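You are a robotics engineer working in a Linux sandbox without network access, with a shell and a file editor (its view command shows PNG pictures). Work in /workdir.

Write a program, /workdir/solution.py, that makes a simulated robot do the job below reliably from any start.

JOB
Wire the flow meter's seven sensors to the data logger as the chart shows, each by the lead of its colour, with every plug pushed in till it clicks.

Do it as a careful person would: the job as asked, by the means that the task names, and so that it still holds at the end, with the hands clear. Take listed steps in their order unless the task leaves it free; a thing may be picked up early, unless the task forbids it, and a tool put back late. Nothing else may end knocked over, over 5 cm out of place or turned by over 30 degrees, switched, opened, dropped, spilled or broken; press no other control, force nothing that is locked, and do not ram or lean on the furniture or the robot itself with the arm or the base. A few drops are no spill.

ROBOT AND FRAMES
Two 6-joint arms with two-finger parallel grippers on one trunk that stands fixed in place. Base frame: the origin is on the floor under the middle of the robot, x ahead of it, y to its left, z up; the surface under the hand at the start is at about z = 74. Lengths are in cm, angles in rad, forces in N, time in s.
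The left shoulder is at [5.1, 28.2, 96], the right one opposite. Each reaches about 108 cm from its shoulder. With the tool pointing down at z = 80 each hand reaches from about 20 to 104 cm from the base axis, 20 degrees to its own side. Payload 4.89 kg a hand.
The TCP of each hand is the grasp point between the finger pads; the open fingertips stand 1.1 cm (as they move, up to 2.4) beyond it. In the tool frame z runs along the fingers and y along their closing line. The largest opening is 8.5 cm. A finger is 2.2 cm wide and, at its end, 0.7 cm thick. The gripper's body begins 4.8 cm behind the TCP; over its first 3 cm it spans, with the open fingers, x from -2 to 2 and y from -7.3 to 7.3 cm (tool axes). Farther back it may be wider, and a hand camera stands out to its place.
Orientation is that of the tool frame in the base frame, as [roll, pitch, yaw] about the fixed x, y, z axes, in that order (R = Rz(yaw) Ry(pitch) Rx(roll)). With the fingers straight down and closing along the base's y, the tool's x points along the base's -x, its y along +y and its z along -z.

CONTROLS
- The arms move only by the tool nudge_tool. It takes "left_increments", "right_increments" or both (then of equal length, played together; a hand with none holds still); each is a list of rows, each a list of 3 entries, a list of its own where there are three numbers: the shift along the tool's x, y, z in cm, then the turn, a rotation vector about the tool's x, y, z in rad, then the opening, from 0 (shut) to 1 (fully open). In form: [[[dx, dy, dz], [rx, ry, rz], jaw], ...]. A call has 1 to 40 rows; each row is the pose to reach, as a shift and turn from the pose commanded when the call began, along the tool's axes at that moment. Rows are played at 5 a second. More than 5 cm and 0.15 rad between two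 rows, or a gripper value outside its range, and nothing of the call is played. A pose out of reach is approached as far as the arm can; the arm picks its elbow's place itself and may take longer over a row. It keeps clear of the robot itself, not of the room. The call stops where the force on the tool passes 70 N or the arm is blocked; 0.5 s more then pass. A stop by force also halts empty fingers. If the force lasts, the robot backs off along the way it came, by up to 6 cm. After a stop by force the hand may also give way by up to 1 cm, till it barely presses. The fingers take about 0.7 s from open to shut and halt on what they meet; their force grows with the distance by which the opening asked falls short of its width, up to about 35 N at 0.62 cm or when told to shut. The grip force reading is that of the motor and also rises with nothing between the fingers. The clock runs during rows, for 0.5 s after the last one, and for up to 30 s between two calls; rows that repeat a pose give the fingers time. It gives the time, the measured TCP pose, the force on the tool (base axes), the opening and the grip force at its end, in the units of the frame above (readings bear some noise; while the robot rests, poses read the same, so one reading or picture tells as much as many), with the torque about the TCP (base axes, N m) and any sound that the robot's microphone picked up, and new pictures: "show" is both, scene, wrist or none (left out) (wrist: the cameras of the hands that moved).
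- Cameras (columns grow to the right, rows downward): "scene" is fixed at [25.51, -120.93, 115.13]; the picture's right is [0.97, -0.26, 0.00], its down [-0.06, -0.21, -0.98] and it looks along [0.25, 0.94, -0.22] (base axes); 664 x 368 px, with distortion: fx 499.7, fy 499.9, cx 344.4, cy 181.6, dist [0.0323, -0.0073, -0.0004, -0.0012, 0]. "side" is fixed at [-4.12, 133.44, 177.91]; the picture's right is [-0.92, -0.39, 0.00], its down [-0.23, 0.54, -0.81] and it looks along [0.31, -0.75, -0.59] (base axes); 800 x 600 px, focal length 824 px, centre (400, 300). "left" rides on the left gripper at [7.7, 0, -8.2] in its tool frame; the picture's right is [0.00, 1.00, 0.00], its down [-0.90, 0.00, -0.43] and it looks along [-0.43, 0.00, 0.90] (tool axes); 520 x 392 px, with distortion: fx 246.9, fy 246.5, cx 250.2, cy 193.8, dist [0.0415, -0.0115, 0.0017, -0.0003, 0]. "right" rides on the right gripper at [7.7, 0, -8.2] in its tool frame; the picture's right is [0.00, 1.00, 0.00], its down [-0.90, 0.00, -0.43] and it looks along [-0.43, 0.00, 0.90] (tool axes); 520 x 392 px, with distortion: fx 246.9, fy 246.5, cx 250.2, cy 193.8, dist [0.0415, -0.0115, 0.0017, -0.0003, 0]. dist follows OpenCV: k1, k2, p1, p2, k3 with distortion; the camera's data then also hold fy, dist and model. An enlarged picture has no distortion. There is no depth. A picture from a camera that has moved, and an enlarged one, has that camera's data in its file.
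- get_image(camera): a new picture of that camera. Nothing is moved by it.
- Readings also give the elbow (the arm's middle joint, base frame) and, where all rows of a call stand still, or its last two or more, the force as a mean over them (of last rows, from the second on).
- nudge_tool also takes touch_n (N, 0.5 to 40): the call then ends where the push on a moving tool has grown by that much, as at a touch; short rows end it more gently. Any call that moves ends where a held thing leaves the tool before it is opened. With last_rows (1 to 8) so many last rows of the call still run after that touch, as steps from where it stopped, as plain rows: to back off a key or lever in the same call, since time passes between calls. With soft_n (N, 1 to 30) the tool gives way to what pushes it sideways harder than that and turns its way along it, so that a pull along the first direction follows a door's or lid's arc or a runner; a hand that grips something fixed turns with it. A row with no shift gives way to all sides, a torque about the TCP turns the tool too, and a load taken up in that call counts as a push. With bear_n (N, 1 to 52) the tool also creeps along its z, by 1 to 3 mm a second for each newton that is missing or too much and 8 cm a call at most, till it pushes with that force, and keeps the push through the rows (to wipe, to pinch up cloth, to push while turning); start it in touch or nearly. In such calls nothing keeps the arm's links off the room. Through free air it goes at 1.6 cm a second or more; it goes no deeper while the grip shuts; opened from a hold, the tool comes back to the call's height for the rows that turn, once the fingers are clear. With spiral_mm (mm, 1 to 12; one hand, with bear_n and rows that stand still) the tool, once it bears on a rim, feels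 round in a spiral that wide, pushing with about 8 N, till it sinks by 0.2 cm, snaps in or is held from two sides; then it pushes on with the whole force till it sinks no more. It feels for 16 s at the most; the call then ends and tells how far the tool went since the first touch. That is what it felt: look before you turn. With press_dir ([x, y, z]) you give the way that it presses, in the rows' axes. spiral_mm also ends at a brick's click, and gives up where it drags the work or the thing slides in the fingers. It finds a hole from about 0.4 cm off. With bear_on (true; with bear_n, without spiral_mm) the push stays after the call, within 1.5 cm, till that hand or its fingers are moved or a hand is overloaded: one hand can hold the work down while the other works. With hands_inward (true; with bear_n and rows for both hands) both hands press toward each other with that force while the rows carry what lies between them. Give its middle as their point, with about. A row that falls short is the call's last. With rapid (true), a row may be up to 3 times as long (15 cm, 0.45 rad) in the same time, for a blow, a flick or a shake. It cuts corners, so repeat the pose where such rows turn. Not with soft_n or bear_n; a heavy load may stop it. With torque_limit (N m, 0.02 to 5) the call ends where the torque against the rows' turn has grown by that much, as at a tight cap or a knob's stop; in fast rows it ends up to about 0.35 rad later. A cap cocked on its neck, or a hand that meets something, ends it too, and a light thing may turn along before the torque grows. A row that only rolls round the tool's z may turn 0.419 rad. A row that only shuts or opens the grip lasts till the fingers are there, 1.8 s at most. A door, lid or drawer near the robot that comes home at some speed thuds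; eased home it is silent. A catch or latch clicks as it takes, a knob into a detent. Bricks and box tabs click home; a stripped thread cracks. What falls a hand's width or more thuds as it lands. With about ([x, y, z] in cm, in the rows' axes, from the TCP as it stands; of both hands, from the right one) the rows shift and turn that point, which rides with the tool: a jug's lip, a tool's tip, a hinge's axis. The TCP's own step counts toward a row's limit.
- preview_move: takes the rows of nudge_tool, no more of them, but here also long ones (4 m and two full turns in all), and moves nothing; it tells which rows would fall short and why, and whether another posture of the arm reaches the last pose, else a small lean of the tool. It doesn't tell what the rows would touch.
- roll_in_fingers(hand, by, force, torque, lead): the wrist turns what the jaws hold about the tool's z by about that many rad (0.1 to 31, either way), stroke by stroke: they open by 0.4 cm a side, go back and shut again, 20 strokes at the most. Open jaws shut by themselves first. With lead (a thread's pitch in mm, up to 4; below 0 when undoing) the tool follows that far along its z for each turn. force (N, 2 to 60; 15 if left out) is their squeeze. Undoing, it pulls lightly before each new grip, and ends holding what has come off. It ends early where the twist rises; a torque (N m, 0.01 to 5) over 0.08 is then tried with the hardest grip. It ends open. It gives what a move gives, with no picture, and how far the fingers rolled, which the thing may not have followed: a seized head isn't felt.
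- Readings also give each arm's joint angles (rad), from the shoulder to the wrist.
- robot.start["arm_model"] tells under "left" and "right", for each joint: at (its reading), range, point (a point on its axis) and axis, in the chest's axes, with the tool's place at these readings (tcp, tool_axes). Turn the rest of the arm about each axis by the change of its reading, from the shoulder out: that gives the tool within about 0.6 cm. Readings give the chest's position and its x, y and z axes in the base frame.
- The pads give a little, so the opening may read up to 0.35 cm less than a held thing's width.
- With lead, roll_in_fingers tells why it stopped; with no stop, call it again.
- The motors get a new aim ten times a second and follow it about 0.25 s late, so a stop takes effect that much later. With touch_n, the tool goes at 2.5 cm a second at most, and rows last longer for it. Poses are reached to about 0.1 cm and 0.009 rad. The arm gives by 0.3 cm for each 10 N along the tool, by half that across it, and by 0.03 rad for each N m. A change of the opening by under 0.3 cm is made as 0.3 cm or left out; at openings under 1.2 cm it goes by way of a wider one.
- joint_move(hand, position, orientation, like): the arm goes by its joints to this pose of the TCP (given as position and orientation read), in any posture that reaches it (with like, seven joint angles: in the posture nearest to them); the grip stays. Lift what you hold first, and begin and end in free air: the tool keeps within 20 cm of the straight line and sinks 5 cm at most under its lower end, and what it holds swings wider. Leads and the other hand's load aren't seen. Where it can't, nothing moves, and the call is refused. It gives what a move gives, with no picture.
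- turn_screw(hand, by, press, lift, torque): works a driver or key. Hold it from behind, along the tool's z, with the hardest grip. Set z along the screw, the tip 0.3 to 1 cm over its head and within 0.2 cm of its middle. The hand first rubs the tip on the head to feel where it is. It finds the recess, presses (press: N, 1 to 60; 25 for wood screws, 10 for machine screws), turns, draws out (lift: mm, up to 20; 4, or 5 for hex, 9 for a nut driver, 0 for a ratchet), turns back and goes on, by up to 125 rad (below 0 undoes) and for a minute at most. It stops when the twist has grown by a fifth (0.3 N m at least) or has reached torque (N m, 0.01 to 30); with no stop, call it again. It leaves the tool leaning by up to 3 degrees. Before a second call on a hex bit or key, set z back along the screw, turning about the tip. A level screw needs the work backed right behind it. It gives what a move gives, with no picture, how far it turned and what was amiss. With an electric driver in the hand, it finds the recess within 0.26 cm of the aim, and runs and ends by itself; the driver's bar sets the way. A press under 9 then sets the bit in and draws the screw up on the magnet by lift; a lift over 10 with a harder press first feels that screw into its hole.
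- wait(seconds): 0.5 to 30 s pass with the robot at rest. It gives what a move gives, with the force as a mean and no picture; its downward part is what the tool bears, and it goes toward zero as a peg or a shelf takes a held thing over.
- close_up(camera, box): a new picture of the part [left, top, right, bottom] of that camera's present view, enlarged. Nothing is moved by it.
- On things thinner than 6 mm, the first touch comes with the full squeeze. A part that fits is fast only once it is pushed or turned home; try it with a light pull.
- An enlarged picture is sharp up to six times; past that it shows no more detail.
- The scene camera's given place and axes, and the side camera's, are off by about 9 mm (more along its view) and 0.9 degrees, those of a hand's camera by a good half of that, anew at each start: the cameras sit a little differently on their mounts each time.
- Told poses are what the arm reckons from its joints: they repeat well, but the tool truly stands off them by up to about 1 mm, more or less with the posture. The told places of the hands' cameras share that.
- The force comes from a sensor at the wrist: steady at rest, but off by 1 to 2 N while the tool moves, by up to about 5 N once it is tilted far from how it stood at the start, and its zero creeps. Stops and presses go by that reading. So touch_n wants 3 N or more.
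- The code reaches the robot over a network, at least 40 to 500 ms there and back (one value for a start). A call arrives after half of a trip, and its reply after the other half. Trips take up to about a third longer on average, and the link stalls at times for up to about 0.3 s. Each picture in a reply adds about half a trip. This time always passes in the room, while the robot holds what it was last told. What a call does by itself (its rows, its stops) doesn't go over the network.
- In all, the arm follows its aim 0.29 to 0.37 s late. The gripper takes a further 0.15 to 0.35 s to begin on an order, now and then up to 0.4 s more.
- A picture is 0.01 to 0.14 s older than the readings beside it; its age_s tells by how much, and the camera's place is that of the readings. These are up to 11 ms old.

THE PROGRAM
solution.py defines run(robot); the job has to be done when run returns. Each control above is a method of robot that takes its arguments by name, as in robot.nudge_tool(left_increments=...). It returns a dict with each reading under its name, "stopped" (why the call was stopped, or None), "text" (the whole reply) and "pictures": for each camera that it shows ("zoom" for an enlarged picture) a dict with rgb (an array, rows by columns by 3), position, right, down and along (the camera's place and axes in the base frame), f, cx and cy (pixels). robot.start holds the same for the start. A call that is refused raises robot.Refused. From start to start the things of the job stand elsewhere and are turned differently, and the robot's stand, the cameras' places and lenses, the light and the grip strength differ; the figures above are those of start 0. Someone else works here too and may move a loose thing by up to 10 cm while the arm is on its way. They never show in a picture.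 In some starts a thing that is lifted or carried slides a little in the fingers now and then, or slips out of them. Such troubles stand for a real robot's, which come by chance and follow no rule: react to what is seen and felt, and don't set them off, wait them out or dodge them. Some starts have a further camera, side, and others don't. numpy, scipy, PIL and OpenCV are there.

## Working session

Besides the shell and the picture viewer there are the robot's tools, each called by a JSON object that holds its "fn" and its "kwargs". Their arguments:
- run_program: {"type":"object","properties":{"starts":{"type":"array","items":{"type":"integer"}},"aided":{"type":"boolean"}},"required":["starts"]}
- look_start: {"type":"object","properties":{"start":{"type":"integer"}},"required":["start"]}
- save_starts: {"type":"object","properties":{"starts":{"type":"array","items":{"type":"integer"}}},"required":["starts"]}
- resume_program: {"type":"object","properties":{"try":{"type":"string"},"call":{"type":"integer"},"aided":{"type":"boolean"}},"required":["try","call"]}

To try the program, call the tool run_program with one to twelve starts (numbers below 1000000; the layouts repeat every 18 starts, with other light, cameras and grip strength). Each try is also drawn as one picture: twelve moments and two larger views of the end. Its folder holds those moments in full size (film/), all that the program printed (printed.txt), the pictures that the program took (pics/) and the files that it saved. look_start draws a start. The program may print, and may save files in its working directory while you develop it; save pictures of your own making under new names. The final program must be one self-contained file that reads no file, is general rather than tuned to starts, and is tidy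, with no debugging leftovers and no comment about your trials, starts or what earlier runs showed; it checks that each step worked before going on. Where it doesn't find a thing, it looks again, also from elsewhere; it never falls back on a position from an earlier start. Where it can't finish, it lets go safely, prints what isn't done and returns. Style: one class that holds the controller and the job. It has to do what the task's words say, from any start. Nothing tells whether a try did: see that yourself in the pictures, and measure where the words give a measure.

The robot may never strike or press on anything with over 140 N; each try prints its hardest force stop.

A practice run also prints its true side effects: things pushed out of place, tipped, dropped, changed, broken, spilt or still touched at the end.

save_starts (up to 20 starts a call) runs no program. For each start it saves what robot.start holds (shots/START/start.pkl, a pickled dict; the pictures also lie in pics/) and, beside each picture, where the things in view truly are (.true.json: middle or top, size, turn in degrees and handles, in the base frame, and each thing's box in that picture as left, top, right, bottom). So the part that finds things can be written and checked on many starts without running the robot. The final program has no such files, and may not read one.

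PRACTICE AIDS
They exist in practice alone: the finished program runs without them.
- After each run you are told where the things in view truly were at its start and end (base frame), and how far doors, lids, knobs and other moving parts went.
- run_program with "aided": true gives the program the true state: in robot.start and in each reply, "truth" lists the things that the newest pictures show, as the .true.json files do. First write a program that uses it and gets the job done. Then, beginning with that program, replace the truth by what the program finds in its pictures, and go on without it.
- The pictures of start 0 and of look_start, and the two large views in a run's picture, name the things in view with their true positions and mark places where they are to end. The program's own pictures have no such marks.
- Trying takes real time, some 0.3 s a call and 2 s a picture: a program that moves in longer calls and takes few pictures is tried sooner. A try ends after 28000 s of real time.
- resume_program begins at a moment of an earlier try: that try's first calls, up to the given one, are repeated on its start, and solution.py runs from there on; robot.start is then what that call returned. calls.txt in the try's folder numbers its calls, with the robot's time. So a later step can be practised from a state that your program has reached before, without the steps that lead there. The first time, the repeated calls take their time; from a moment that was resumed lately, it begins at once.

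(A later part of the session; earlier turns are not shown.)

```bash
cd /workdir/dev; cat p4_move.py p5_read.py p6_hold.py
```

```text
    # -------------------------------------------------------------- motion

    def __init__(self, robot):
        self.robot = robot
        self.state = robot.start
        self.opening = {hand: FULL_OPENING for hand in HANDS}
        self.mount = {hand: np.zeros(6) for hand in HANDS}
        self.calibrated = False
        self.rows = {}
        self.targets = {}
        self.seated = {hand: {} for hand in HANDS}  # colour: whether its plug has clicked
        self.tried = {hand: {colour: [] for colour in COLOURS} for hand in HANDS}
        self.pressed_again = set()
        self.clicks = 0
        self.first_view = {hand: self.view_of(hand, self.state["pictures"][hand]) for hand in HANDS}

    def pose(self, hand):
        axes = Rotation.from_euler("xyz", self.state[hand + "_orientation"]).as_matrix()
        return np.array(self.state[hand + "_position"], float), axes

    def send(self, hand, rows, **options):
        """Plays rows for a hand, and listens for a plug's click."""
        self.state = self.robot.nudge_tool(**{hand + "_increments": rows}, **options)
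        self.clicks += "snap" in str(self.state.get("heard"))
        self.trace([hand])  # DEV

    @staticmethod
    def arm_bearing(hand, place):
        """The bearing of a hand at this place when its wrist is in the middle of its range."""
        return np.arctan2(place[1] - OUTWARD[hand] * SHOULDER[1], place[0] - SHOULDER[0])

    def angles(self, hand, pose):
        """The yaw, lean and roll of a pose, the yaw within half a turn of the arm's bearing."""
        yaw, roll, rise = Rotation.from_matrix(pose[1] * (-1, 1, -1)).as_euler("ZXY")
        bearing = self.arm_bearing(hand, pose[0])
        return np.array([bearing + self.wrap(yaw - bearing), -rise, roll])

    def path(self, hand, route, step, turn):
        """The poses, a row apart, that lead along a route without passing the wrist's stop."""
        stops = [np.append(pose[0], self.angles(hand, pose)) for pose in (self.pose(hand), *route)]
        poses = []
        for start, end in zip(stops, stops[1:]):
            count = int(max(np.linalg.norm((end - start)[:3]) / step, np.linalg.norm((end - start)[3:]) / turn)) + 1
            poses += [(between[:3], self.attitude(*between[3:])) for between in np.linspace(start, end, count + 1)[1:]]
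        return poses

    def move(self, hand, route, step=3.5, turn=0.13, **options):
        """Takes a hand through a list of (place, axes). Tells whether it arrived."""
        path = self.path(hand, route, step, turn)
        while path:
            place, axes = self.pose(hand)
            rows = []
            while path and len(rows) < 40 and (not rows or np.linalg.norm(rows[-1][1]) < 2.8):
                goal = path.pop(0)
                spin = Rotation.from_matrix(axes.T @ goal[1]).as_rotvec()
                rows.append([((goal[0] - place) @ axes).tolist(), spin.tolist(), self.opening[hand] / FULL_OPENING])
            self.send(hand, rows, **options)
            if self.state["stopped"] or not self.arrived(hand, goal):
                return False
        return True

    def arrived(self, hand, goal):
        place, axes = self.pose(hand)
        return np.linalg.norm(place - goal[0]) < 0.7 and Rotation.from_matrix(axes.T @ goal[1]).magnitude() < 0.08

    def look(self, hand, points=None):
        """A new view from a hand's camera; given points, an enlarged one that holds them all."""
        if points is None:
            view = self.view_of(hand, self.robot.get_image(camera=hand)["pictures"][hand])
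        else:
            whole = self.camera(hand)
            size = np.array(whole.rgb.shape[1::-1], float)
            pixels = self.project(whole, points)
            extent = size * np.clip((np.ptp(pixels, axis=0) / size).max(), 1 / 6, 1)
            corner = np.clip((pixels.min(0) + pixels.max(0) - extent) / 2, 0, size - extent)
            box = [int(value) for value in (*corner, *(corner + extent))]
            view = self.view_of(hand, self.robot.close_up(camera=hand, box=box)["pictures"]["zoom"])
        self.keep(view)  # DEV
        return view

    def camera(self, hand, pose=None):
        """The view that a hand's camera has at its present pose or another, without the picture."""
        view = Record(**vars(self.first_view[hand]))
        (start, start_axes), (place, axes) = view.pose, pose or self.pose(hand)
        view.told_place = place + axes @ start_axes.T @ (view.told_place - start)
        view.told_axes = axes @ start_axes.T @ view.told_axes
        return self.mounted(view, self.mount[hand])

    def pose_to_see(self, hand, target, distance, axes):
        """The pose with these axes that has the target in the middle of the hand's picture."""
        camera = self.camera(hand, (np.zeros(3), axes))
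        return target - camera.place - distance * camera.axes[:, 2], axes

    # ---------------------------------------------------- labels and chart

    def face_patch(self, view, image, row, socket, half_width, low, high):
        """What an image of the view shows on a device's face above a socket, seen square on."""
        right = -self.heading(row.yaw + np.pi / 2)
        points = self.grid(socket, right, UP, np.arange(-half_width, half_width, 0.04), np.arange(high, low, -0.04))
        return self.sample(view, image, points)

    def read_labels(self, view):
        """The meter's socket for each colour, from the labels above them, or None."""
        row, image = self.rows["left"], self.balanced(view.rgb) / 255
        tints = [self.face_patch(view, image, row, socket, 1.4, 1.2, 1.9).mean((0, 1)) for socket in self.sockets(row)]
        hue, saturation, _ = cv2.cvtColor(np.float32([tints]), cv2.COLOR_RGB2HSV)[0].T
        doubt = [np.abs((hue - wanted + 180) % 360 - 180) / 25 + (saturation < 0.16) for wanted in HUES.values()]
        doubt = np.array([*doubt, saturation / 0.16])
        colours, sockets = optimize.linear_sum_assignment(doubt)
        self.note("labels", doubt[colours, sockets], saturation)  # DEV
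        return dict(zip(COLOURS, sockets)) if doubt[colours, sockets].max() < 1 else None

    @staticmethod
    def glyph(patch):
        """The shape of the numeral in the middle of a grey patch, as a unit vector."""
        paper, darkest = np.percentile(patch, (75, 2))
        ink = np.clip((paper - patch) / max(paper - darkest, 0.05), 0, 1)
        count, _, stats, centres = cv2.connectedComponentsWithStats(np.uint8(ink > 0.5))
        height, width = patch.shape
        blots = [k for k in range(1, count) if 0.3 * height < stats[k, 3] < height and stats[k, 2] < 0.8 * width]
        if not blots:
            return np.zeros(16 * 24)
        left, top, wide, high, _ = stats[min(blots, key=lambda k: abs(centres[k, 0] - width / 2))]
        shape = cv2.resize(ink[top:top + high, left:left + wide], (16, 24), interpolation=cv2.INTER_AREA)
        shape = cv2.GaussianBlur(shape, (0, 0), 1.0).ravel()
        shape -= shape.mean()
        return shape / max(np.linalg.norm(shape), 1e-6)

    def read_numerals(self, view):
        """The shapes of the numerals above the logger's sockets."""
        row, grey = self.rows["right"], self.layers(view)["grey"]
        return np.array([self.glyph(self.face_patch(view, grey, row, socket, 1.5, 1.2, 4.6)) for socket in self.sockets(row)])

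    def find_bars(self, view, palest):
        """The chart's coloured bars from the top down, each with its colour and the
        pixels of its left and right ends, or None. Their saturation is at least palest."""
        ahead = view.place + 30 * view.axes[:, 2]
        origin, right, down = self.project(view, ahead - np.array([[0, 0, 0], [0, 1, 0], UP]))
        right, down = right - origin, down - origin
        tints, saturation, value = self.tints(view, cv2.blur(self.balanced(view.rgb), (5, 1)))
        found = {}
        for colour, tint in tints.items():
            mask = cv2.morphologyEx(np.uint8(tint & (saturation > palest) & (saturation * value > 0.13)), cv2.MORPH_OPEN, np.ones((2, 2)))
            mask = cv2.morphologyEx(mask, cv2.MORPH_CLOSE, np.ones((5, 31)))
            found[colour] = []
            for contour in cv2.findContours(mask, cv2.RETR_EXTERNAL, cv2.CHAIN_APPROX_NONE)[0]:
                box = cv2.boxPoints(cv2.minAreaRect(contour))
                across, along = sorted((box[1] - box[0], box[2] - box[1]), key=np.linalg.norm)
                length, height = np.linalg.norm(along), np.linalg.norm(across)
                if length > 35 and 4 < length / max(height, 1) < 20 and cv2.contourArea(contour) > 0.55 * length * height:
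                    along = along * np.sign(along @ right)
                    found[colour].append(Record(colour=colour, ends=box.mean(0) + np.outer((-0.5, 0.5), along)))
        if not all(found.values()):
            return None

        def spread(bar, other):
            return np.linalg.norm(bar.ends - other.ends, axis=1).sum() / np.linalg.norm(np.diff(bar.ends, axis=0))

        stacks = [[min(bars, key=lambda bar: spread(seed, bar)) for bars in found.values()] for seed in found["green"]]
        stack = min(stacks, key=lambda bars: sum(spread(bars[0], bar) for bar in bars))
        return sorted(stack, key=lambda bar: bar.ends.mean(0) @ down)

    def read_lines(self, view, numerals, bars, white):
        """The logger's socket for each colour if the white bar is in this line of the chart, how well the worst
        numeral matches, and the pixels that bound the numerals and bars; None if the bars do not lie so."""
        pixels = np.vstack([bar.ends for bar in bars])
        lines = [line for line in range(len(COLOURS)) if line != white]
        places = np.float32([(end, line) for line in lines for end in (0, 1)])
        homography = cv2.findHomography(places, pixels)[0]
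        spacing = np.linalg.norm(pixels[0] - pixels[-2]) / 6
        if homography is None or np.abs(cv2.perspectiveTransform(places[None], homography) - pixels).mean() > 0.08 * spacing:
            return None
        cell = self.grid(np.zeros(2), np.array([1.0, 0]), np.array([0, 1.0]), np.arange(1.08, 1.4, 0.004), np.arange(-0.46, 0.46, 0.014))
        cells = [cv2.perspectiveTransform(cell + (0, line), homography).astype(np.float32) for line in (*lines, white)]
        shapes = [self.glyph(cv2.remap(self.layers(view)["grey"], points, None, cv2.INTER_CUBIC)) for points in cells]
        likeness = shapes @ numerals.T
        lines, sockets = optimize.linear_sum_assignment(-likeness)
        bounds = cv2.perspectiveTransform(np.float32([[(-0.1, -1), (1.5, -1), (-0.1, 7), (1.5, 7)]]), homography)[0]
        self.likeness = likeness  # DEV
        return Record(sockets=dict(zip([bar.colour for bar in bars] + ["white"], sockets)), bounds=bounds,
                      margin=np.diff(np.sort(likeness)[:, -2:]).min(),  # DEV
                      match=likeness[lines, sockets].min(), plain=(likeness.argmax(1) == sockets).all())

    def read_chart(self, view, numerals):
        """The best reading of the chart in a view, or None."""
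        stacks = filter(None, [self.find_bars(view, palest) for palest in (0.17, 0.24, 0.34)])
        readings = [self.read_lines(view, numerals, bars, white) for bars in stacks for white in range(len(COLOURS))]
        return max(filter(None, readings), key=lambda reading: reading.match, default=None)

    # ------------------------------------------------- the plug in the hand

    @staticmethod
    def edge_probes(edges, depths):
        """Points across edges of a plug, at these depths outside them, as (along, left, up);
        and whether the outside is the brighter (1), the darker (-1) or either (0)."""
        points, senses = [], []
        for along, radius, first, last, sense in edges:
            for turn in np.outer((-1, 1), np.linspace(first, last, 5)).ravel():
                points.append([(along, (radius + d) * np.sin(turn), (radius + d) * np.cos(turn)) for d in depths])
                senses.append(sense)
        return np.array(points), np.array(senses)

    @staticmethod
    def contrast(steps, senses):
        """How strong steps in colour are, in the sense that each should have."""
        return np.where(senses > 0, steps.max(-1), np.where(senses < 0, -steps.min(-1), np.abs(steps).max(-1)))

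    def see_held(self, view, middle, axis):
        """The middle and axis of the plug between the fingers, in the tool's axes, from
        its edges in an enlarged view, and how clear these edges are from 0 to 1."""
        place, axes = view.pose
        eye = Record(**dict(vars(view), place=(view.place - place) @ axes, axes=axes.T @ view.axes))
        pivot = middle + BOOT[1][0] * axis
        sight = (pivot - eye.place) / np.linalg.norm(pivot - eye.place)
        ways = np.array([np.cross(sight, (0, 1, 0)), (0, 1, 0), sight])
        image = cv2.GaussianBlur(view.rgb.astype(np.float32), (0, 0), 1.0)
        shades = np.log(image + 12)

        def placed(poses, points):
            """Points of the plug for poses of (across the sight, aside, away, pitch, yaw)."""
            turns = np.column_stack([np.arctan2(axis[2], -axis[0]) + poses[:, 3], poses[:, 4]])
            turned = Rotation.from_euler("YZ", turns).as_matrix() * (-1, 1, -1)
            return (pivot + poses[:, :3] @ ways)[:, None] + (points.reshape(-1, 3) - (BOOT[1][0], 0, 0)) @ turned.transpose(0, 2, 1)

        def search(start, edges, depth, *spans):
            points, senses = self.edge_probes(edges, (depth, -depth))
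            poses = start + np.stack(np.meshgrid(*[np.linspace(-reach, reach, count) for reach, count in spans]), -1).reshape(-1, 5)
            values = self.sample(eye, shades, placed(poses, points))
            clarity = np.tanh(self.contrast(values[:, 0::2] - values[:, 1::2], senses) / 0.35).mean(1)
            best = np.argmax(clarity - 0.05 * poses[:, 2] ** 2 - 0.1 * poses[:, 3] ** 2)
            return poses[best], clarity[best]

        def refine(start):
            depths = np.linspace(-0.064, 0.064, 17)
            points, senses = self.edge_probes(PLUG_EDGES, depths)
            lines = placed(start[None], points).reshape(points.shape)
            strength = np.maximum(self.contrast(np.gradient(self.sample(eye, image, lines), axis=1), senses[:, None]), 0)
            crest = np.maximum(strength - 0.6 * strength.max(1, keepdims=True), 0) + 1e-6
            pixels = self.project(eye, lines)
            found = (pixels * crest[..., None]).sum(1) / crest.sum(1, keepdims=True)
            normals = pixels[:, -1] - pixels[:, 0]
            normals *= (np.tanh(strength.max(1) / 3) / np.linalg.norm(normals, axis=1))[:, None]

            def misfit(p):
                errors = ((self.project(eye, placed(p[None], points[:, 8]))[0] - found) * normals).sum(1)
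                return np.append(errors / 0.7, p[2] / 0.25)

            return optimize.least_squares(misfit, start, loss="cauchy", x_scale=(1, 1, 5, 1, 1)).x

        boot = [edge for edge in PLUG_EDGES if edge[4]]
        pose, _ = search(np.zeros(5), boot, 0.08, (1.0, 35), (0.24, 7), (0.6, 3), (0.4, 3), (0.12, 3))
        pose, _ = search(pose, boot, 0.05, (0.06, 5), (0.06, 5), (0.3, 5), (0.3, 5), (0.1, 5))
        pose, _ = search(pose * (1, 1, 0, 0, 1), PLUG_EDGES, 0.03, (0.06, 7), (0, 1), (0.9, 13), (0.6, 49), (0, 1))
        pose = refine(refine(pose))
        middle, ahead = placed(pose[None], np.array([(0, 0, 0), (1, 0, 0)]))[0]
        return middle, ahead - middle, search(pose, PLUG_EDGES[:-2], 0.04, *[(0, 1)] * 5)[1]
```

```bash
cd /workdir/dev; cat p6_room.py; grep -n "" ../runs/020_start98/trace.txt | awk -F'[ :]' '{print}' | grep -n -i -B12 -A14 "left the tool" | cut -c1-260 | head -80
```

```text
    # ------------------------------------------------------- room to work

    def in_row(self, row, points):
        """Points as (behind a row's face, left of its middle, above the table)."""
        return (points - row.middle) @ Rotation.from_euler("z", row.yaw).as_matrix() + SOCKET_HEIGHT * UP

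    def from_row(self, row, points):
        return row.middle + (np.asarray(points) - SOCKET_HEIGHT * UP) @ Rotation.from_euler("z", row.yaw).as_matrix().T

    def socket(self, hand, colour):
        return self.sockets(self.rows[hand])[self.targets[hand][colour]]

    def bodies(self):
        """The devices and the plugs in them, as (row, low corner, high corner)."""
        for hand, row in self.rows.items():
            for low, high in BODIES[hand]:
                yield row, np.array(low), np.array(high)
            for colour in self.seated[hand]:
                mouth = self.in_row(row, self.socket(hand, colour))
                yield row, mouth - (4.2, 0.8, 0.8), mouth + (0, 0.8, 0.8)

    def in_sight(self, view, points):
        """Which of a grid of points no device or seated plug hides from a view."""
        coarse = points[::3, ::3]
        clear = np.ones(coarse.shape[:2], bool)
        for row, low, high in self.bodies():
            eye = self.in_row(row, view.place)
            way = self.in_row(row, coarse) - eye + 1e-9
            meets = np.array([(low - eye) / way, (high - eye) / way])
            clear &= meets.min(0).max(-1) > np.minimum(meets.max(0).min(-1), 1)
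        return clear.repeat(3, 0).repeat(3, 1)[:points.shape[0], :points.shape[1]]

    @staticmethod
    def finger_reach(opening):
        """How far the fingertips stand beyond the TCP."""
        return 2.45 - 1.35 * (opening / FULL_OPENING) ** 3

    def clearance(self, pose, opening):
        """The gap between a hand at this pose and the devices with their plugs."""
        half = opening / 2
        heights = np.arange(0, 14.1, 0.5)
        steps = (0, 3.6, 4.2, 6.5, 9, 11)
        wide = np.interp(heights, steps, (half + 0.7, half + 0.9, half + 2.05, min(half + 4.05, 7.3), min(6.1 + 0.3 * half, 7.3), 6.4))
        thick = np.interp(heights, steps, (1.1, 1.1, 1.4, 1.75, 2.0, 3.8))
        rim = np.vstack([self.corners((-1, 1), np.linspace(-1, 1, 41), (1,)), self.corners(np.linspace(-1, 1, 11), (-1, 1), (1,))])
        points = [rim * size for size in zip(thick, wide, self.finger_reach(opening) - heights)]
        points.append(self.corners(np.linspace(3, 10, 6), np.linspace(-3, 3, 5), (-6, -8.5, -11)))
        points = pose[0] + np.vstack(points) @ pose[1].T
        gaps = []
        for row, low, high in self.bodies():
            local = self.in_row(row, points)
            out = np.maximum(low - local, local - high)
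            gaps.append((np.linalg.norm(np.maximum(out, 0), axis=1) + np.minimum(out.max(1), 0)).min())
        return min(gaps)

    def clutter_layer(self, view, colour):
        """How far each pixel shows something of another lead."""
        layers = self.layers(view)
        return np.clip(sum(layers[other] for other in COLOURS if other != colour), 0, 1) * layers["seen"]

    def clutter(self, view, layer, point, yaw, height, sides):
        """How much of other leads shows under the fingers' width at a point, from 0 to 1."""
        points = self.grid(np.append(point[:2], TABLE + height), self.heading(yaw), self.heading(yaw + np.pi / 2),
                           np.arange(-1.3, 1.31, 0.2), np.r_[-sides[::-1], sides])
        return float(cv2.blur(self.sample(view, layer, points), (4, 3)).max())

    def obstacles(self, plug):
        """What stands up from the table round a plug, as discs of (x, y, radius):
        the other plugs, and the cords that hang from the seated ones."""
        along = np.arange(-2.4, 2.7, 0.4)
        radii = np.interp(along, (-2.4, -1.3, -1.2, 1.6, 1.7), (0.3, 0.5, PLUG_RADIUS, PLUG_RADIUS, 0.3))
        discs = [np.column_stack([(other.middle + np.outer(along, self.heading(other.yaw)))[:, :2], radii]) for other in plug.others]
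        view, layers = plug.view, self.layers(plug.view)
        yaw = self.rows[view.hand].yaw
        out, aside = np.arange(4.2, 13, 0.2), np.arange(-9, 9.1, 0.2)
        height = np.interp(np.hypot(*np.meshgrid(out, aside)), *HANGING_CORD)
        for colour in self.seated[view.hand]:
            points = self.grid(self.socket(view.hand, colour), -self.heading(yaw), self.heading(yaw + np.pi / 2), out, aside)
            points[..., 2] = TABLE + height
            blobs, _ = ndimage.label((self.sample(view, layers[colour] * layers["seen"], points) > 0.6) & self.in_sight(view, points))
            cord = (blobs > 0) & (np.bincount(blobs.ravel())[blobs] > 28)
            discs.append(points[cord & (height > 1.2)] * (1, 1, 0) + (0, 0, 0.1))
        return np.vstack([np.zeros((0, 3)), *discs])

    @staticmethod
    def crowding(grasp, obstacles):
        """How far obstacles reach into the room that the fingers need, up to a limit."""
        local = np.abs((obstacles[:, :2] - grasp.tip[:2]) @ Rotation.from_euler("z", grasp.yaw).as_matrix()[:2, :2])
        out = local - (1.1, grasp.opening / 2 + 0.7)
        gaps = np.linalg.norm(np.maximum(out, 0), axis=1) + np.minimum(out.max(1), 0) - obstacles[:, 2]
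        return min(0.15 - gaps.min(initial=0.15), 0.6)

    # ------------------------------------------------------ ways to grasp

    def grasp(self, kind, point, bearing, cost=0.0, turn=0.0, lean=0.0, roll=0.0, gap=0.1, opening=2.2, behind=0.0, back=0.0):
        """A grasp of a lead at a point that is so far behind its plug's middle: the hand turned off
        the lead's bearing by turn and set back by back, the closed fingertips a gap above the table.
        As they close, the fingers turn the plug square to them."""
        yaw = self.wrap(bearing + turn)
        axes = self.attitude(yaw, lean, roll)
        tip = point - back * self.heading(yaw)
        tip[2] = TABLE + gap + 1.1 * abs(np.sin(lean)) + (opening / 2 + 0.7) * abs(np.sin(roll))
        middle = np.append(point[:2], TABLE + PLUG_RADIUS) + behind * self.heading(bearing)
        return Record(kind=kind, pose=(tip - self.finger_reach(0) * axes[:, 2], axes), tip=tip, yaw=yaw, lean=lean,
                      turn=round(2 * turn / np.pi) * np.pi / 2, opening=opening, behind=behind, middle=middle,
                      axis=self.heading(bearing), cost=cost + 3 * abs(roll))

    def grasps(self, plug, shunned):
        """The ways to take a plug. A full or shallow grasp of the barrel serves to push it home.
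        The others only serve to shift it: by its boot, its cord or, beside a device, its two ends."""
        view, middle, yaw = plug.view, plug.middle, plug.yaw
        layer = self.clutter_layer(view, plug.colour)
        across = self.clutter(view, layer, middle, yaw, 1.5, np.arange(0.05, 0.4, 0.1))
        yield self.grasp("shallow", middle, yaw, 2.0 + 4 * across, lean=0.08, gap=0.45)
        for skew, cost in ((0, 0), (-0.25, 1.3), (0.25, 1.3), (-0.5, 2.1), (0.5, 2.1)):
            opening = 2.2 + 2.4 * abs(skew)
            beside = self.clutter(view, layer, middle, yaw + skew, 0.3, np.arange(0.8, opening / 2 + 0.75, 0.1))
            for roll in (0, -0.14, 0.14):
                yield self.grasp("full", middle, yaw, cost + 6 * beside + 4 * across, skew, LEAN, roll, opening=opening)
            for lean in (0, 0.2):
                for back in (0, 0.7):
                    yield self.grasp("reversed", middle, yaw, 3.5 + 4 * abs(skew) + 2 * lean + back + 4 * across, np.pi + skew,
                                     lean, gap=0.45 - lean, opening=opening, back=back)
        boot = middle - 2.6 * self.heading(yaw)
        over_boot = self.clutter(view, layer, boot, yaw, 1.0, np.arange(0.05, 0.4, 0.1))
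        for turn in (0, np.pi):
            yield self.grasp("boot", boot, yaw, 3.6 + 4 * over_boot, turn, gap=0.42, opening=1.6, behind=2.6)
        for behind, point, bearing in self.follow_cord(plug):
            cost = 3.8 + 0.2 * abs(behind - 4 - 3 * shunned.count("cord"))
            cost += 8 * self.clutter(view, layer, point, bearing, 0.3, np.arange(0.05, 1.6, 0.1))
            for turn in (0, np.pi):
                for roll in (0, -0.12, 0.12):
                    yield self.grasp("cord", point, bearing, cost + 3 * abs(roll), turn, roll=roll, gap=-0.1 - abs(roll) / 2,
                                     opening=1.5, behind=behind)
        for skew in (0, -0.15, 0.15, -0.3, 0.3):
            for lean in (0.1, 0.17, 0.25):
                for back in (0, 0.3, 0.6, 0.85):
                    for turn in (-np.pi / 2, np.pi / 2):
                        yield self.grasp("ends", middle, yaw, 3.7 + 4 * abs(skew) + 4 * lean + back + 4 * across, turn + skew,
                                         lean, gap=1.0 - 1.7 * lean, opening=5.0, back=back)

    def best_grasp(self, plug, shunned):
        """The best way to take a plug, with kinds that have failed on it shunned; or None."""
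        grasps = list(self.grasps(plug, shunned))
        obstacles = self.obstacles(plug)
        for grasp in grasps:
            grasp.twist = abs(self.wrap(grasp.yaw - self.arm_bearing(plug.view.hand, grasp.tip)))
            grasp.cost += 12 * self.crowding(grasp, obstacles) + 3 * max(0, grasp.twist - 2.4) + 3 * shunned.count(grasp.kind)
        for grasp in sorted(grasps, key=lambda g: g.cost):
            if grasp.twist < MOST_TWIST and self.clearance(grasp.pose, grasp.opening) > (0.12 if grasp.kind == "ends" else 0.3):
                return grasp
        return None

    def covers(self, hand, colour, middle):
        """Whether a lead seated on this side would come to lie over a plug at middle."""
        row = self.rows[hand]
        behind, left, _ = self.in_row(row, middle) - self.in_row(row, self.socket(hand, colour))
        return behind > -22 and left * OUTWARD[hand] < (6.5 if behind > -9 else 3.0)

    def slack(self, hand, plug):
        """The length of lead that would bow out too far toward the table's front edge once this plug is seated."""
        row = self.rows[hand]
        behind, left, _ = self.in_row(row, plug.middle) - self.in_row(row, self.socket(hand, plug.colour))
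        return left * OUTWARD[hand] - 0.8 * behind - 27

    def free_spot(self, hand, plug, before, outward):
        """A clear place near a plug to lay it down, as its middle and bearing: at least so far outward of
        it, within its lead's reach, and out of the way of the leads that are to be seated before it."""
        row, side = self.rows[hand], OUTWARD[hand]
        layer = self.clutter_layer(plug.view, plug.colour)
        layer = np.maximum(layer, 0.5 * (1 - self.layers(plug.view)["seen"]))
        yaw = side * np.clip(side * plug.yaw if abs(plug.yaw) < 2 else 2, 0.0, 1.7)
        left = self.in_row(row, plug.middle)[1]
        spots = self.from_row(row, self.corners(np.arange(-19, -5.9, 0.5), left + side * np.arange(outward, max(14.1, outward + 6)), (PLUG_RADIUS,)))
        anchors = [self.socket(other, plug.colour) for other in HANDS if plug.colour in self.seated[other]]
        along, aside = np.arange(-2.4, 2.7, 0.25), np.arange(-3, 3.1, 0.2)
        weight = np.interp(np.abs(aside), (2.0, 3.0), (1.0, 0.1))[:, None]

        def cost(spot):
            patch = self.grid(spot - 0.45 * UP, self.heading(yaw), self.heading(yaw + np.pi / 2), along, aside)
            crowd = (self.sample(plug.view, layer, patch, 0.5) * weight).mean()
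            stretch = sum(max(0, np.linalg.norm(spot - anchor) - max(50, np.linalg.norm(plug.middle - anchor) - 1)) for anchor in anchors)
            return 100 * crowd + 2 * stretch + 0.1 * np.linalg.norm(spot - plug.middle) + 3 * sum(self.covers(hand, c, spot) for c in before)

        sprung_back = yaw + self.wrap(plug.yaw - yaw) / 2
        for spot in sorted(spots, key=cost):
            if all(self.clearance(self.grasp("full", spot, bearing, lean=LEAN).pose, 2.2) > 1.0 for bearing in (yaw, sprung_back)):
                return spot, yaw
        return self.from_row(row, (-14, left, PLUG_RADIUS)), yaw
108-108:# 274.4 take blue ['green', 'yellow', 'red'] 1.87 ('ends', 5.83, 0.0, 5.0)
109-109:pick l 278.6 [64.93, 15.38, 77.3] [-3.136, 0.168, 2.866] F [0.2, -0.5, 0.8] w 5.04 0.1   
110-110:pick l 280.7 [64.91, 15.26, 77.56] [-3.133, 0.169, 2.866] F [-2.2, -2.1, 6.6] w 0.0 27.6   
111-111:pick l 282.6 [64.91, 15.29, 77.52] [-3.133, 0.171, 2.866] F [0.2, 0.5, 1.0] w 5.0 0.1   
112-112:pick l 284.3 [64.71, 15.36, 83.17] [-3.136, 0.164, 2.866] F [0.1, 0.4, 0.3] w 5.0 0.1   
113-113:over l 287.0 [58.88, 20.97, 94.99] [-3.14, -0.096, -3.14] F [0.2, 0.4, 0.2] w 8.5 0.0   
114-114:# 287.0 plugs left [('y', [-12.9, 16.8], 1.6), ('r', [-18.9, 12.9], 1.7), ('g', [-14.9, 3.3], 1.4), ('b', [-1.4, 0.8], 1.0)]
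115-115:hover l 290.8 [64.79, 14.34, 86.37] [3.138, 0.244, 2.833] F [0.2, 0.6, 1.3] w 5.0 0.1   
116-116:hover l 293.1 [64.75, 14.29, 82.37] [3.142, 0.253, 2.834] F [0.5, -0.1, 1.4] w 5.0 0.3   
117-117:# 293.1 take blue ['green', 'yellow', 'red'] 1.85 ('ends', 9.15, 0.0, 5.0)
118-118:pick l 297.4 [64.91, 14.14, 77.41] [-3.142, 0.105, 2.878] F [-0.4, 0.0, 1.1] w 5.0 0.0   
119-119:pick l 298.9 [64.91, 14.13, 77.39] [-3.142, 0.107, 2.878] F [0.1, -0.1, 1.2] w 3.04 34.1   
120:120:shift l 306.2 [58.07, 25.03, 78.92] [-3.137, 0.101, 2.613] F [0.2, -0.2, 0.3] w 0.0 25.5   stopped in row 34 (left hand): the held thing left the tool; the commanded pose is now the measured one
121-121:shift l 308.1 [58.07, 25.03, 77.22] [-3.138, 0.1, 2.613] F [0.0, -0.1, 1.0] w 0.0 24.7   stopped in row 5 (left hand): the force on the tool passed its limit at 70 N (the readings are from after the 
122-122:shift l 309.6 [58.07, 25.04, 77.22] [-3.138, 0.1, 2.613] F [0.0, 0.4, 1.3] w 5.04 0.0   
123-123:shift l 311.5 [57.89, 25.15, 83.44] [-3.138, 0.101, 2.613] F [0.5, 0.3, 0.6] w 5.04 0.1   
124-124:over l 314.2 [59.02, 21.02, 95.01] [3.142, -0.103, -3.138] F [-0.2, 0.5, 0.3] w 8.5 0.1   
125-125:# 314.2 plugs left [('y', [-12.9, 16.8], 1.6), ('r', [-18.9, 12.8], 1.7), ('b', [-7.1, 11.2], 1.2), ('g', [-14.9, 3.2], 1.4)]
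126-126:hover l 318.9 [52.53, 16.06, 82.37] [-3.14, 0.077, -1.749] F [0.3, 0.2, 0.4] w 2.17 0.0   
127-127:# 318.9 take green [] 1.54 ('shallow', 3.0, 0.0, 2.2)
128-128:pick l 323.1 [52.58, 16.13, 77.08] [-3.136, 0.084, -1.742] F [0.1, 0.1, 0.7] w 2.17 0.0   
129-129:pick l 324.6 [52.59, 16.13, 77.07] [3.14, 0.087, -1.742] F [-0.3, -0.2, 0.7] w 1.4 33.8   
130-130:carry l 333.3 [61.84, 13.12, 84.09] [-3.141, 0.087, -2.502] F [-0.1, 0.5, 0.9] w 1.4 33.7   
131-131:carry l 336.2 [63.19, 12.95, 80.0] [3.141, 0.087, 3.14] F [-0.3, -0.2, 1.1] w 1.4 33.5   
132-132:# 336.2 held green [0.02 0.   2.33] [-1.    0.    0.09] -> [ 0.11 -0.07  1.86] [-1.   -0.03 -0.02] 0.77
133-133:push l 338.1 [64.29, 13.1, 79.58] [-3.14, -0.017, -3.142] F [-0.2, 0.3, 0.3] w 1.4 34.1   
134-134:push l 340.0 [64.9, 13.18, 79.56] [-3.14, -0.016, -3.142] F [-0.6, -0.3, 0.2] w 1.4 34.3   stopped in row 7 (left hand): the force on the tool changed by as much as was asked; the commanded pose now li
135-135:push l 342.1 [64.95, 13.17, 79.61] [-3.142, -0.035, 3.14] F [-20.5, 1.3, 6.0] w 1.4 33.8   
136-136:# 342.1 pushed green 20 -0.12 -0.11 False
137:137:push l 356.3 [65.74, 13.07, 80.59] [-3.101, 0.014, 3.135] F [-0.1, 0.7, 1.1] w 0.0 27.1  [0.79, -0.09, 0.99] stopped in row 7 (left hand): the held thing left the tool; the commanded pose is now the measured one
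138-138:push l 358.4 [66.42, 13.06, 80.63] [-3.104, -0.009, 3.135] F [-31.7, 0.9, 9.1] w 0.0 27.3   
139-139:# 358.4 pushed green 32 -0.12 1.41 False
140-140:push l 360.5 [66.43, 13.05, 80.63] [-3.105, -0.015, 3.135] F [-46.5, 4.6, 11.6] w 0.0 27.4   
141-141:# 360.5 pushed green 45 -0.12 1.41 False
142-142:push l 362.6 [66.38, 13.07, 80.59] [-3.102, 0.009, 3.135] F [-5.2, 0.3, 3.8] w 0.0 27.4   
143-143:miss l 365.7 [63.62, 13.18, 79.51] [3.14, -0.015, -3.14] F [-0.1, 0.2, 0.6] w 0.0 27.9   
144-144:held l 366.9 [63.61, 13.19, 79.53] [3.14, -0.014, -3.14] F [0.3, 0.6, 0.7] w 2.27 0.1   
145-145:held l 368.4 [63.67, 13.11, 83.44] [3.14, -0.014, -3.14] F [-0.5, 0.2, 0.2] w 2.27 0.0   
146-146:over l 371.4 [58.98, 21.01, 94.99] [-3.14, -0.099, 3.142] F [0.0, 0.0, 0.4] w 8.5 0.2   
147-147:# 371.4 plugs left [('y', [-12.9, 16.8], 1.6), ('r', [-18.9, 12.9], 1.7), ('b', [-7.1, 11.3], 1.3), ('g', [-1.6, -0.6], -0.0)]
148-148:hover l 374.6 [65.39, 12.72, 86.33] [-3.006, 0.162, 3.11] F [0.0, 0.3, 1.1] w 2.17 0.1   
149-149:hover l 376.9 [65.5, 12.81, 82.46] [-2.998, 0.171, 3.121] F [0.0, 0.5, 0.9] w 2.17 0.0   
150-150:# 376.9 take green [] 1.72 ('full', 0.42, 0.0, 2.2)
151-151:pick l 381.1 [65.62, 13.02, 76.92] [-2.999, 0.169, -3.122] F [0.2, 0.1, 1.1] w 2.17 0.2   
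```

```bash
cd /workdir/runs; grep -B2 "limit at 70" 01[3-9]_*/trace.txt 020_*/trace.txt | cut -c1-230; echo ------; grep -A2 "left the tool" 01[6-9]_*/trace.txt 020_*/trace.txt | cut -c1-200 | head -120
```

```text
020_start98/trace.txt-pick l 298.9 [64.91, 14.13, 77.39] [-3.142, 0.107, 2.878] F [0.1, -0.1, 1.2] w 3.04 34.1   
020_start98/trace.txt-shift l 306.2 [58.07, 25.03, 78.92] [-3.137, 0.101, 2.613] F [0.2, -0.2, 0.3] w 0.0 25.5   stopped in row 34 (left hand): the held thing left the tool; the commanded pose is now the measured one
020_start98/trace.txt:shift l 308.1 [58.07, 25.03, 77.22] [-3.138, 0.1, 2.613] F [0.0, -0.1, 1.0] w 0.0 24.7   stopped in row 5 (left hand): the force on the tool passed its limit at 70 N (the readings are from after the 
------
016_start44/trace.txt:shift l 233.5 [61.46, 20.55, 78.96] [-3.14, 0.105, 2.92] F [-0.4, 0.0, 0.0] w 0.0 26.4   stopped in row 22 (left hand): the held thing left the tool; the commanded pose is now th
016_start44/trace.txt-shift l 235.2 [61.49, 20.56, 77.9] [-3.14, 0.103, 2.92] F [-0.3, -0.2, 1.7] w 0.0 26.3   stopped in row 5 (left hand): the force on the tool changed by as much as was asked; the 
016_start44/trace.txt-shift l 237.2 [61.48, 20.56, 77.9] [-3.14, 0.105, 2.92] F [-0.2, 0.5, 0.8] w 5.04 0.0   
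--
016_start52/trace.txt:carry r 738.7 [66.0, -41.14, 79.43] [3.139, 0.169, 1.609] F [0.1, 2.2, -0.3] w 0.0 33.0   stopped in row 7 (right hand): the held thing left the tool; the commanded pose is now t
016_start52/trace.txt-carry r 740.2 [66.0, -41.15, 79.44] [3.141, 0.167, 1.609] F [-0.2, 2.4, -0.4] w 2.29 0.1   
016_start52/trace.txt-carry r 741.8 [65.96, -40.9, 83.38] [3.139, 0.167, 1.609] F [-0.4, 1.3, -0.3] w 2.29 0.1   
--
016_start52/trace.txt:carry r 762.2 [67.55, -40.82, 83.02] [3.14, 0.171, 1.681] F [0.2, 2.0, -0.4] w 0.0 32.3   stopped in row 18 (right hand): the held thing left the tool; the commanded pose is now 
016_start52/trace.txt-carry r 763.6 [67.57, -40.82, 83.0] [3.138, 0.171, 1.682] F [-0.1, 1.8, -0.3] w 2.29 0.0   
016_start52/trace.txt-carry r 764.7 [67.51, -40.6, 83.45] [3.138, 0.173, 1.682] F [-0.1, 1.4, -0.1] w 2.29 0.0   
--
017_start59/trace.txt:carry l 139.9 [57.89, 19.83, 82.49] [-3.142, 0.171, -1.55] F [0.0, 0.9, 0.0] w 0.0 22.5   stopped in row 14 (left hand): the held thing left the tool; the commanded pose is now t
017_start59/trace.txt-carry l 141.5 [57.9, 19.83, 82.51] [-3.142, 0.171, -1.55] F [0.1, 0.9, 0.0] w 2.28 0.2   
017_start59/trace.txt-carry l 142.4 [57.88, 19.6, 83.34] [-3.142, 0.171, -1.55] F [0.0, 0.5, -0.2] w 2.28 0.1   
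--
017_start69/trace.txt:carry l 179.5 [67.91, 8.42, 79.54] [-2.999, 0.168, -1.517] F [-0.7, -0.1, -0.7] w 0.0 20.6   stopped in row 7 (left hand): the held thing left the tool; the commanded pose is now
017_start69/trace.txt-carry l 181.0 [67.93, 8.42, 79.57] [-2.999, 0.168, -1.517] F [-0.3, -0.6, -0.6] w 2.27 0.0   
017_start69/trace.txt-carry l 182.6 [67.73, 8.18, 83.31] [-2.997, 0.167, -1.517] F [0.0, 0.2, -0.1] w 2.27 0.0   
--
017_start70/trace.txt:carry r 541.3 [64.84, -29.04, 83.12] [-3.14, 0.082, 1.545] F [-0.8, 0.3, 0.5] w 0.0 23.5   stopped in row 19 (right hand): the held thing left the tool; the commanded pose is now
017_start70/trace.txt-carry r 542.8 [64.84, -29.05, 83.17] [-3.14, 0.082, 1.545] F [-0.9, -0.4, 0.3] w 2.29 0.0   
017_start70/trace.txt-carry r 543.7 [64.87, -28.94, 83.39] [-3.14, 0.082, 1.545] F [-0.3, -0.2, 0.3] w 2.29 0.0   
--
018_start75/trace.txt:shift r 524.9 [73.15, -27.17, 78.95] [-3.14, 0.105, -3.047] F [0.0, 0.6, -0.3] w 0.0 32.2   stopped in row 20 (right hand): the held thing left the tool; the commanded pose is no
018_start75/trace.txt-shift r 526.7 [73.2, -27.15, 77.72] [-3.14, 0.105, -3.047] F [-0.5, 0.4, 1.3] w 0.0 32.2   stopped in row 5 (right hand): the force on the tool changed by as much as was asked; t
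018_start75/trace.txt-shift r 528.3 [73.2, -27.14, 77.73] [-3.14, 0.105, -3.047] F [-0.5, 0.2, 0.1] w 5.04 0.1   
--
018_start75/trace.txt:shift r 548.4 [74.58, -25.39, 79.66] [-3.14, 0.0, 1.522] F [-0.2, 0.3, -0.2] w 0.0 32.3   stopped in row 7 (right hand): the held thing left the tool; the commanded pose is now t
018_start75/trace.txt-shift r 550.8 [74.63, -25.35, 77.42] [-3.14, 0.0, 1.522] F [-0.4, 0.2, 0.7] w 0.0 31.9   stopped in row 7 (right hand): the force on the tool changed by as much as was asked; the
018_start75/trace.txt-shift r 552.4 [74.63, -25.35, 77.46] [3.141, 0.0, 1.522] F [0.6, 0.2, 1.0] w 1.61 0.2   
--
018_start80/trace.txt:carry r 479.9 [51.45, -29.4, 80.94] [3.14, 0.171, 1.567] F [-0.6, -0.5, -0.8] w 0.0 25.2   stopped in row 11 (right hand): the held thing left the tool; the commanded pose is now
018_start80/trace.txt-carry r 481.4 [51.45, -29.4, 80.94] [-3.141, 0.171, 1.567] F [-0.3, -0.4, -0.9] w 2.29 0.1   
018_start80/trace.txt-carry r 482.7 [51.45, -29.16, 83.42] [-3.141, 0.171, 1.567] F [-0.6, 0.0, -0.5] w 2.29 0.0   
--
018_start80/trace.txt:carry r 796.3 [60.75, -35.45, 85.48] [-3.138, 0.171, 1.723] F [0.3, -0.4, 0.5] w 0.0 25.6 thud  stopped in row 31 (right hand): the held thing left the tool; the commanded pose i
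018_start80/trace.txt-carry r 797.8 [60.76, -35.45, 85.48] [-3.138, 0.171, 1.723] F [0.0, -0.3, 0.4] w 2.29 0.1   
018_start80/trace.txt-carry r 798.9 [60.77, -35.2, 83.44] [-3.138, 0.171, 1.723] F [-0.5, -0.1, 0.4] w 2.29 0.0   
--
018_start82/trace.txt:carry r 597.0 [59.71, -17.03, 81.17] [-3.14, 0.167, 1.618] F [-0.5, -0.2, -0.5] w 0.0 27.0   stopped in row 11 (right hand): the held thing left the tool; the commanded pose is n
018_start82/trace.txt-carry r 598.7 [59.72, -17.03, 81.2] [-3.138, 0.167, 1.618] F [-0.3, -0.2, -0.7] w 2.28 0.1   
018_start82/trace.txt-carry r 600.1 [59.7, -16.72, 83.38] [-3.14, 0.167, 1.618] F [-0.3, -0.1, -0.6] w 2.28 0.0   
--
020_start88/trace.txt:pick l 190.9 [80.12, 11.07, 77.68] [-3.14, 0.105, 2.943] F [0.0, 0.1, 1.2] w 0.0 24.9   stopped in row 1 (left hand): the held thing left the tool; the commanded pose is now the 
020_start88/trace.txt-pick l 192.5 [80.13, 11.09, 77.63] [-3.14, 0.105, 2.943] F [-0.1, -0.2, 0.7] w 4.99 0.1   
020_start88/trace.txt-pick l 194.3 [80.02, 11.11, 83.43] [-3.14, 0.105, 2.943] F [0.3, 0.0, 0.5] w 4.99 0.0   
--
020_start98/trace.txt:shift l 306.2 [58.07, 25.03, 78.92] [-3.137, 0.101, 2.613] F [0.2, -0.2, 0.3] w 0.0 25.5   stopped in row 34 (left hand): the held thing left the tool; the commanded pose is now 
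020_start98/trace.txt-shift l 308.1 [58.07, 25.03, 77.22] [-3.138, 0.1, 2.613] F [0.0, -0.1, 1.0] w 0.0 24.7   stopped in row 5 (left hand): the force on the tool passed its limit at 70 N (the reading
020_start98/trace.txt-shift l 309.6 [58.07, 25.04, 77.22] [-3.138, 0.1, 2.613] F [0.0, 0.4, 1.3] w 5.04 0.0   
--
020_start98/trace.txt:push l 356.3 [65.74, 13.07, 80.59] [-3.101, 0.014, 3.135] F [-0.1, 0.7, 1.1] w 0.0 27.1  [0.79, -0.09, 0.99] stopped in row 7 (left hand): the held thing left the tool; the comma
020_start98/trace.txt-push l 358.4 [66.42, 13.06, 80.63] [-3.104, -0.009, 3.135] F [-31.7, 0.9, 9.1] w 0.0 27.3   
020_start98/trace.txt-# 358.4 pushed green 32 -0.12 1.41 False
```

```bash
cd /workdir/runs; for d in 018_* 020_*; do echo "$d: $(head -c 700 $d/printed.txt | tr '\n' ' ')"; done
```

```text
018_start68: lof+ lpf~ lp? lwf+ lp? lp? lp? lp? lp? lgf+ lbe> lbf+ lrf+ lyf+ lpf+ rrs+ rbe> rbf+ rwe> rwf+ rye> rys+ rof+ rgf+ rpf+ 
018_start72: lof+ lpf~ lpf+ lwf+ lbf> lgf+ lrf> lbf+ lyf+ lrf+ rbe> rbs+ rrs+ rwf+ rys+ rof+ rgf+ rpf+ 
018_start73: lof+ lpf+ lwf+ lgf+ lbe> lbf+ lyf+ lrf+ rbe> rbf+ rrs+ rwf+ rye> ryr> ryb> rof+ rgf+ rpf+ ryb> ryb> ryf+ 
018_start74: lof+ lps~ lps+ lwf+ lgf+ lbe> lbf+ lrf> lyf+ lrf+ rbe> rbf+ rrs+ rws+ ryf+ rgf+ rpf+ rob> rob> rob> rof+ !rw 0.15 
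018_start75: lof+ lpf~ lwf+ lpb> lpf~ lgf+ lps+ lrf> lbe> lbf+ lyf+ lrf+ rbe> rbb> rrs+ rbb> rwf+ rbs+ rye> ryf+ rof+ rgf+ rpf+ 
018_start76: lof+ lpf~ lpf+ lwf+ lbe> lbf+ lgf+ lyf+ lrf+ rbr> rbf+ rrs+ rwf+ rye> ryf+ rof+ rgs+ rpf+ 
018_start77: lof+ lpf~ lpf+ lwf+ lbf+ lgs+ lyf+ lrf+ rbe> rbf+ rrs+ rws+ ryf+ rof+ rgf+ rpf+ 
018_start78: loc> loc~ lof+ lpf~ lpb> lpc~ lwf+ lpb> lpc~ lpb> lbf> lgs+ lrf> lbf+ lyf+ lrf+ lpf+ rrf+ rwf+ rbe> rbr> rbr> rys+ rof+ rgc> rgf+ rpf+ !rw 0.17 !lw 0.15 Not clicked home in the data logger: blue. 
018_start79: los+ lpf~ lps+ lwf+ lgf+ lbe> lbf+ lyf+ lrf+ rrf+ rbe> rbf+ rwe> rwf+ rys- rys+ rof+ rgf+ rpf+ 
018_start80: lps~ lof+ lpb> lpf+ lbe> lwf+ lrf> lgs+ lbf+ lyf+ lrf+ rrf- rbe> rbf+ rrs+ ryf+ rof+ rwe> rwf+ rgb> rgf- rgf+ rpf+ 
018_start81: lof+ lps~ lpf+ lgf+ lwr> lwf+ lbf+ lyf+ lrf+ rrf+ rbe> rbf+ rys+ rwe> rwf+ ros+ rgf+ rpf+ !rw 0.19 
018_start82: lof+ lpf~ lpf+ lgf+ lwe> lwf+ lbe> lbf+ lyf+ lrf+ rbe> rbf+ rrs+ ryf- ryf+ rof+ rgf+ rwe> rwf+ rpf+ 
020_start104: lof+ lpf~ lp0 lwf+ lps+ lgf+ lbe> lbf+ lrf+ lyf+ rrs+ rwc> rwf+ rbe> rbf+ rye> ryf+ rof+ rgf+ rpf+ !rw 0.17 
020_start83: los+ lpf~ lpf+ lws+ lgf+ lbe> lbf+ lyf+ lrf+ rbe> rbf+ rrs+ rws+ rye0 rye0 rye> ryf+ ro? rof+ rgf+ rpf+ !rw 0.2 
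020_start84: los+ lpe~ lpf+ lwf+ lbe> lbf+ lgs+ lrf+ lyf+ rrf+ rwf+ rbr> rbf+ rys+ rof+ rgs+ rpf+ 
020_start85: lof+ lps~ lwf+ lpc> lpf+ lrf] lgs+ lbe> lbf+ lyf+ lrf+ rbe> rbf+ rrs+ rws+ rye> ryf+ roc> rof+ rgf+ rpf+ !rw 0.2 
020_start86: lof+ lpf~ lp0 lwf+ lps+ lgf+ lbe> lbf+ lrf+ lyf+ rrs+ rbe> rbf+ rwe> rye> ryf+ rwf+ rof+ rgf+ rpf+ 
020_start87: lof+ lpf~ lpf+ lbf+ lws+ lgf+ lyf+ lrf+ rbe> rbf+ rrs+ rws+ ryf+ rof+ rgf+ rpf+ 
020_start88: los+ lpf~ lpF+ lbe0 lbe] lwf+ lgf+ lbf+ lyf+ lrf+ rbf+ rrs+ rwf+ rys+ rof+ rgf+ rpf+ 
020_start89: los+ lbf] lpf~ lps+ lwf+ lrf] lgf+ lbs+ lyf+ lrf+ rbr> rrs+ rwf+ rys+ rbr> rbr> rbf+ rge> rof+ rgf+ rpf+ 
020_start91: lof+ lpf+ lwf+ lgf+ lbe> lbf+ lyf+ lrf+ rbe> rbf+ rrs+ rwf+ rye> ryf+ rof+ rgf+ rpf+ !rw 0.18 
020_start92: lof+ lps~ lps+ lwf+ lgf+ lbe> lbf+ lrf] lyf+ lrf+ rbe> rbf+ rrs+ rws+ ryf+ rof+ rgf+ rpf+ 
020_start96: loc> loc~ lpf~ los+ lpb> lpc~ lwF+ lpb> lpc~ lpb> lbf] lgs+ lrf] lbs+ lps] lyf+ lrf+ lpf+ rbe> rbF+ rwf+ rrf- rrf+ rys+ rpf] rof+ rgf+ rpf+ 
020_start98: lof+ lps~ lpb> lpf+ lwf+ lrf] lbe0 lbe] lgs- lgf- lgf+ lbf+ lyf+ lrf+ rbe> rbf+ rrf+ ryf+ rof+ rwe> rwf+ rgf+ rpf+ 
```

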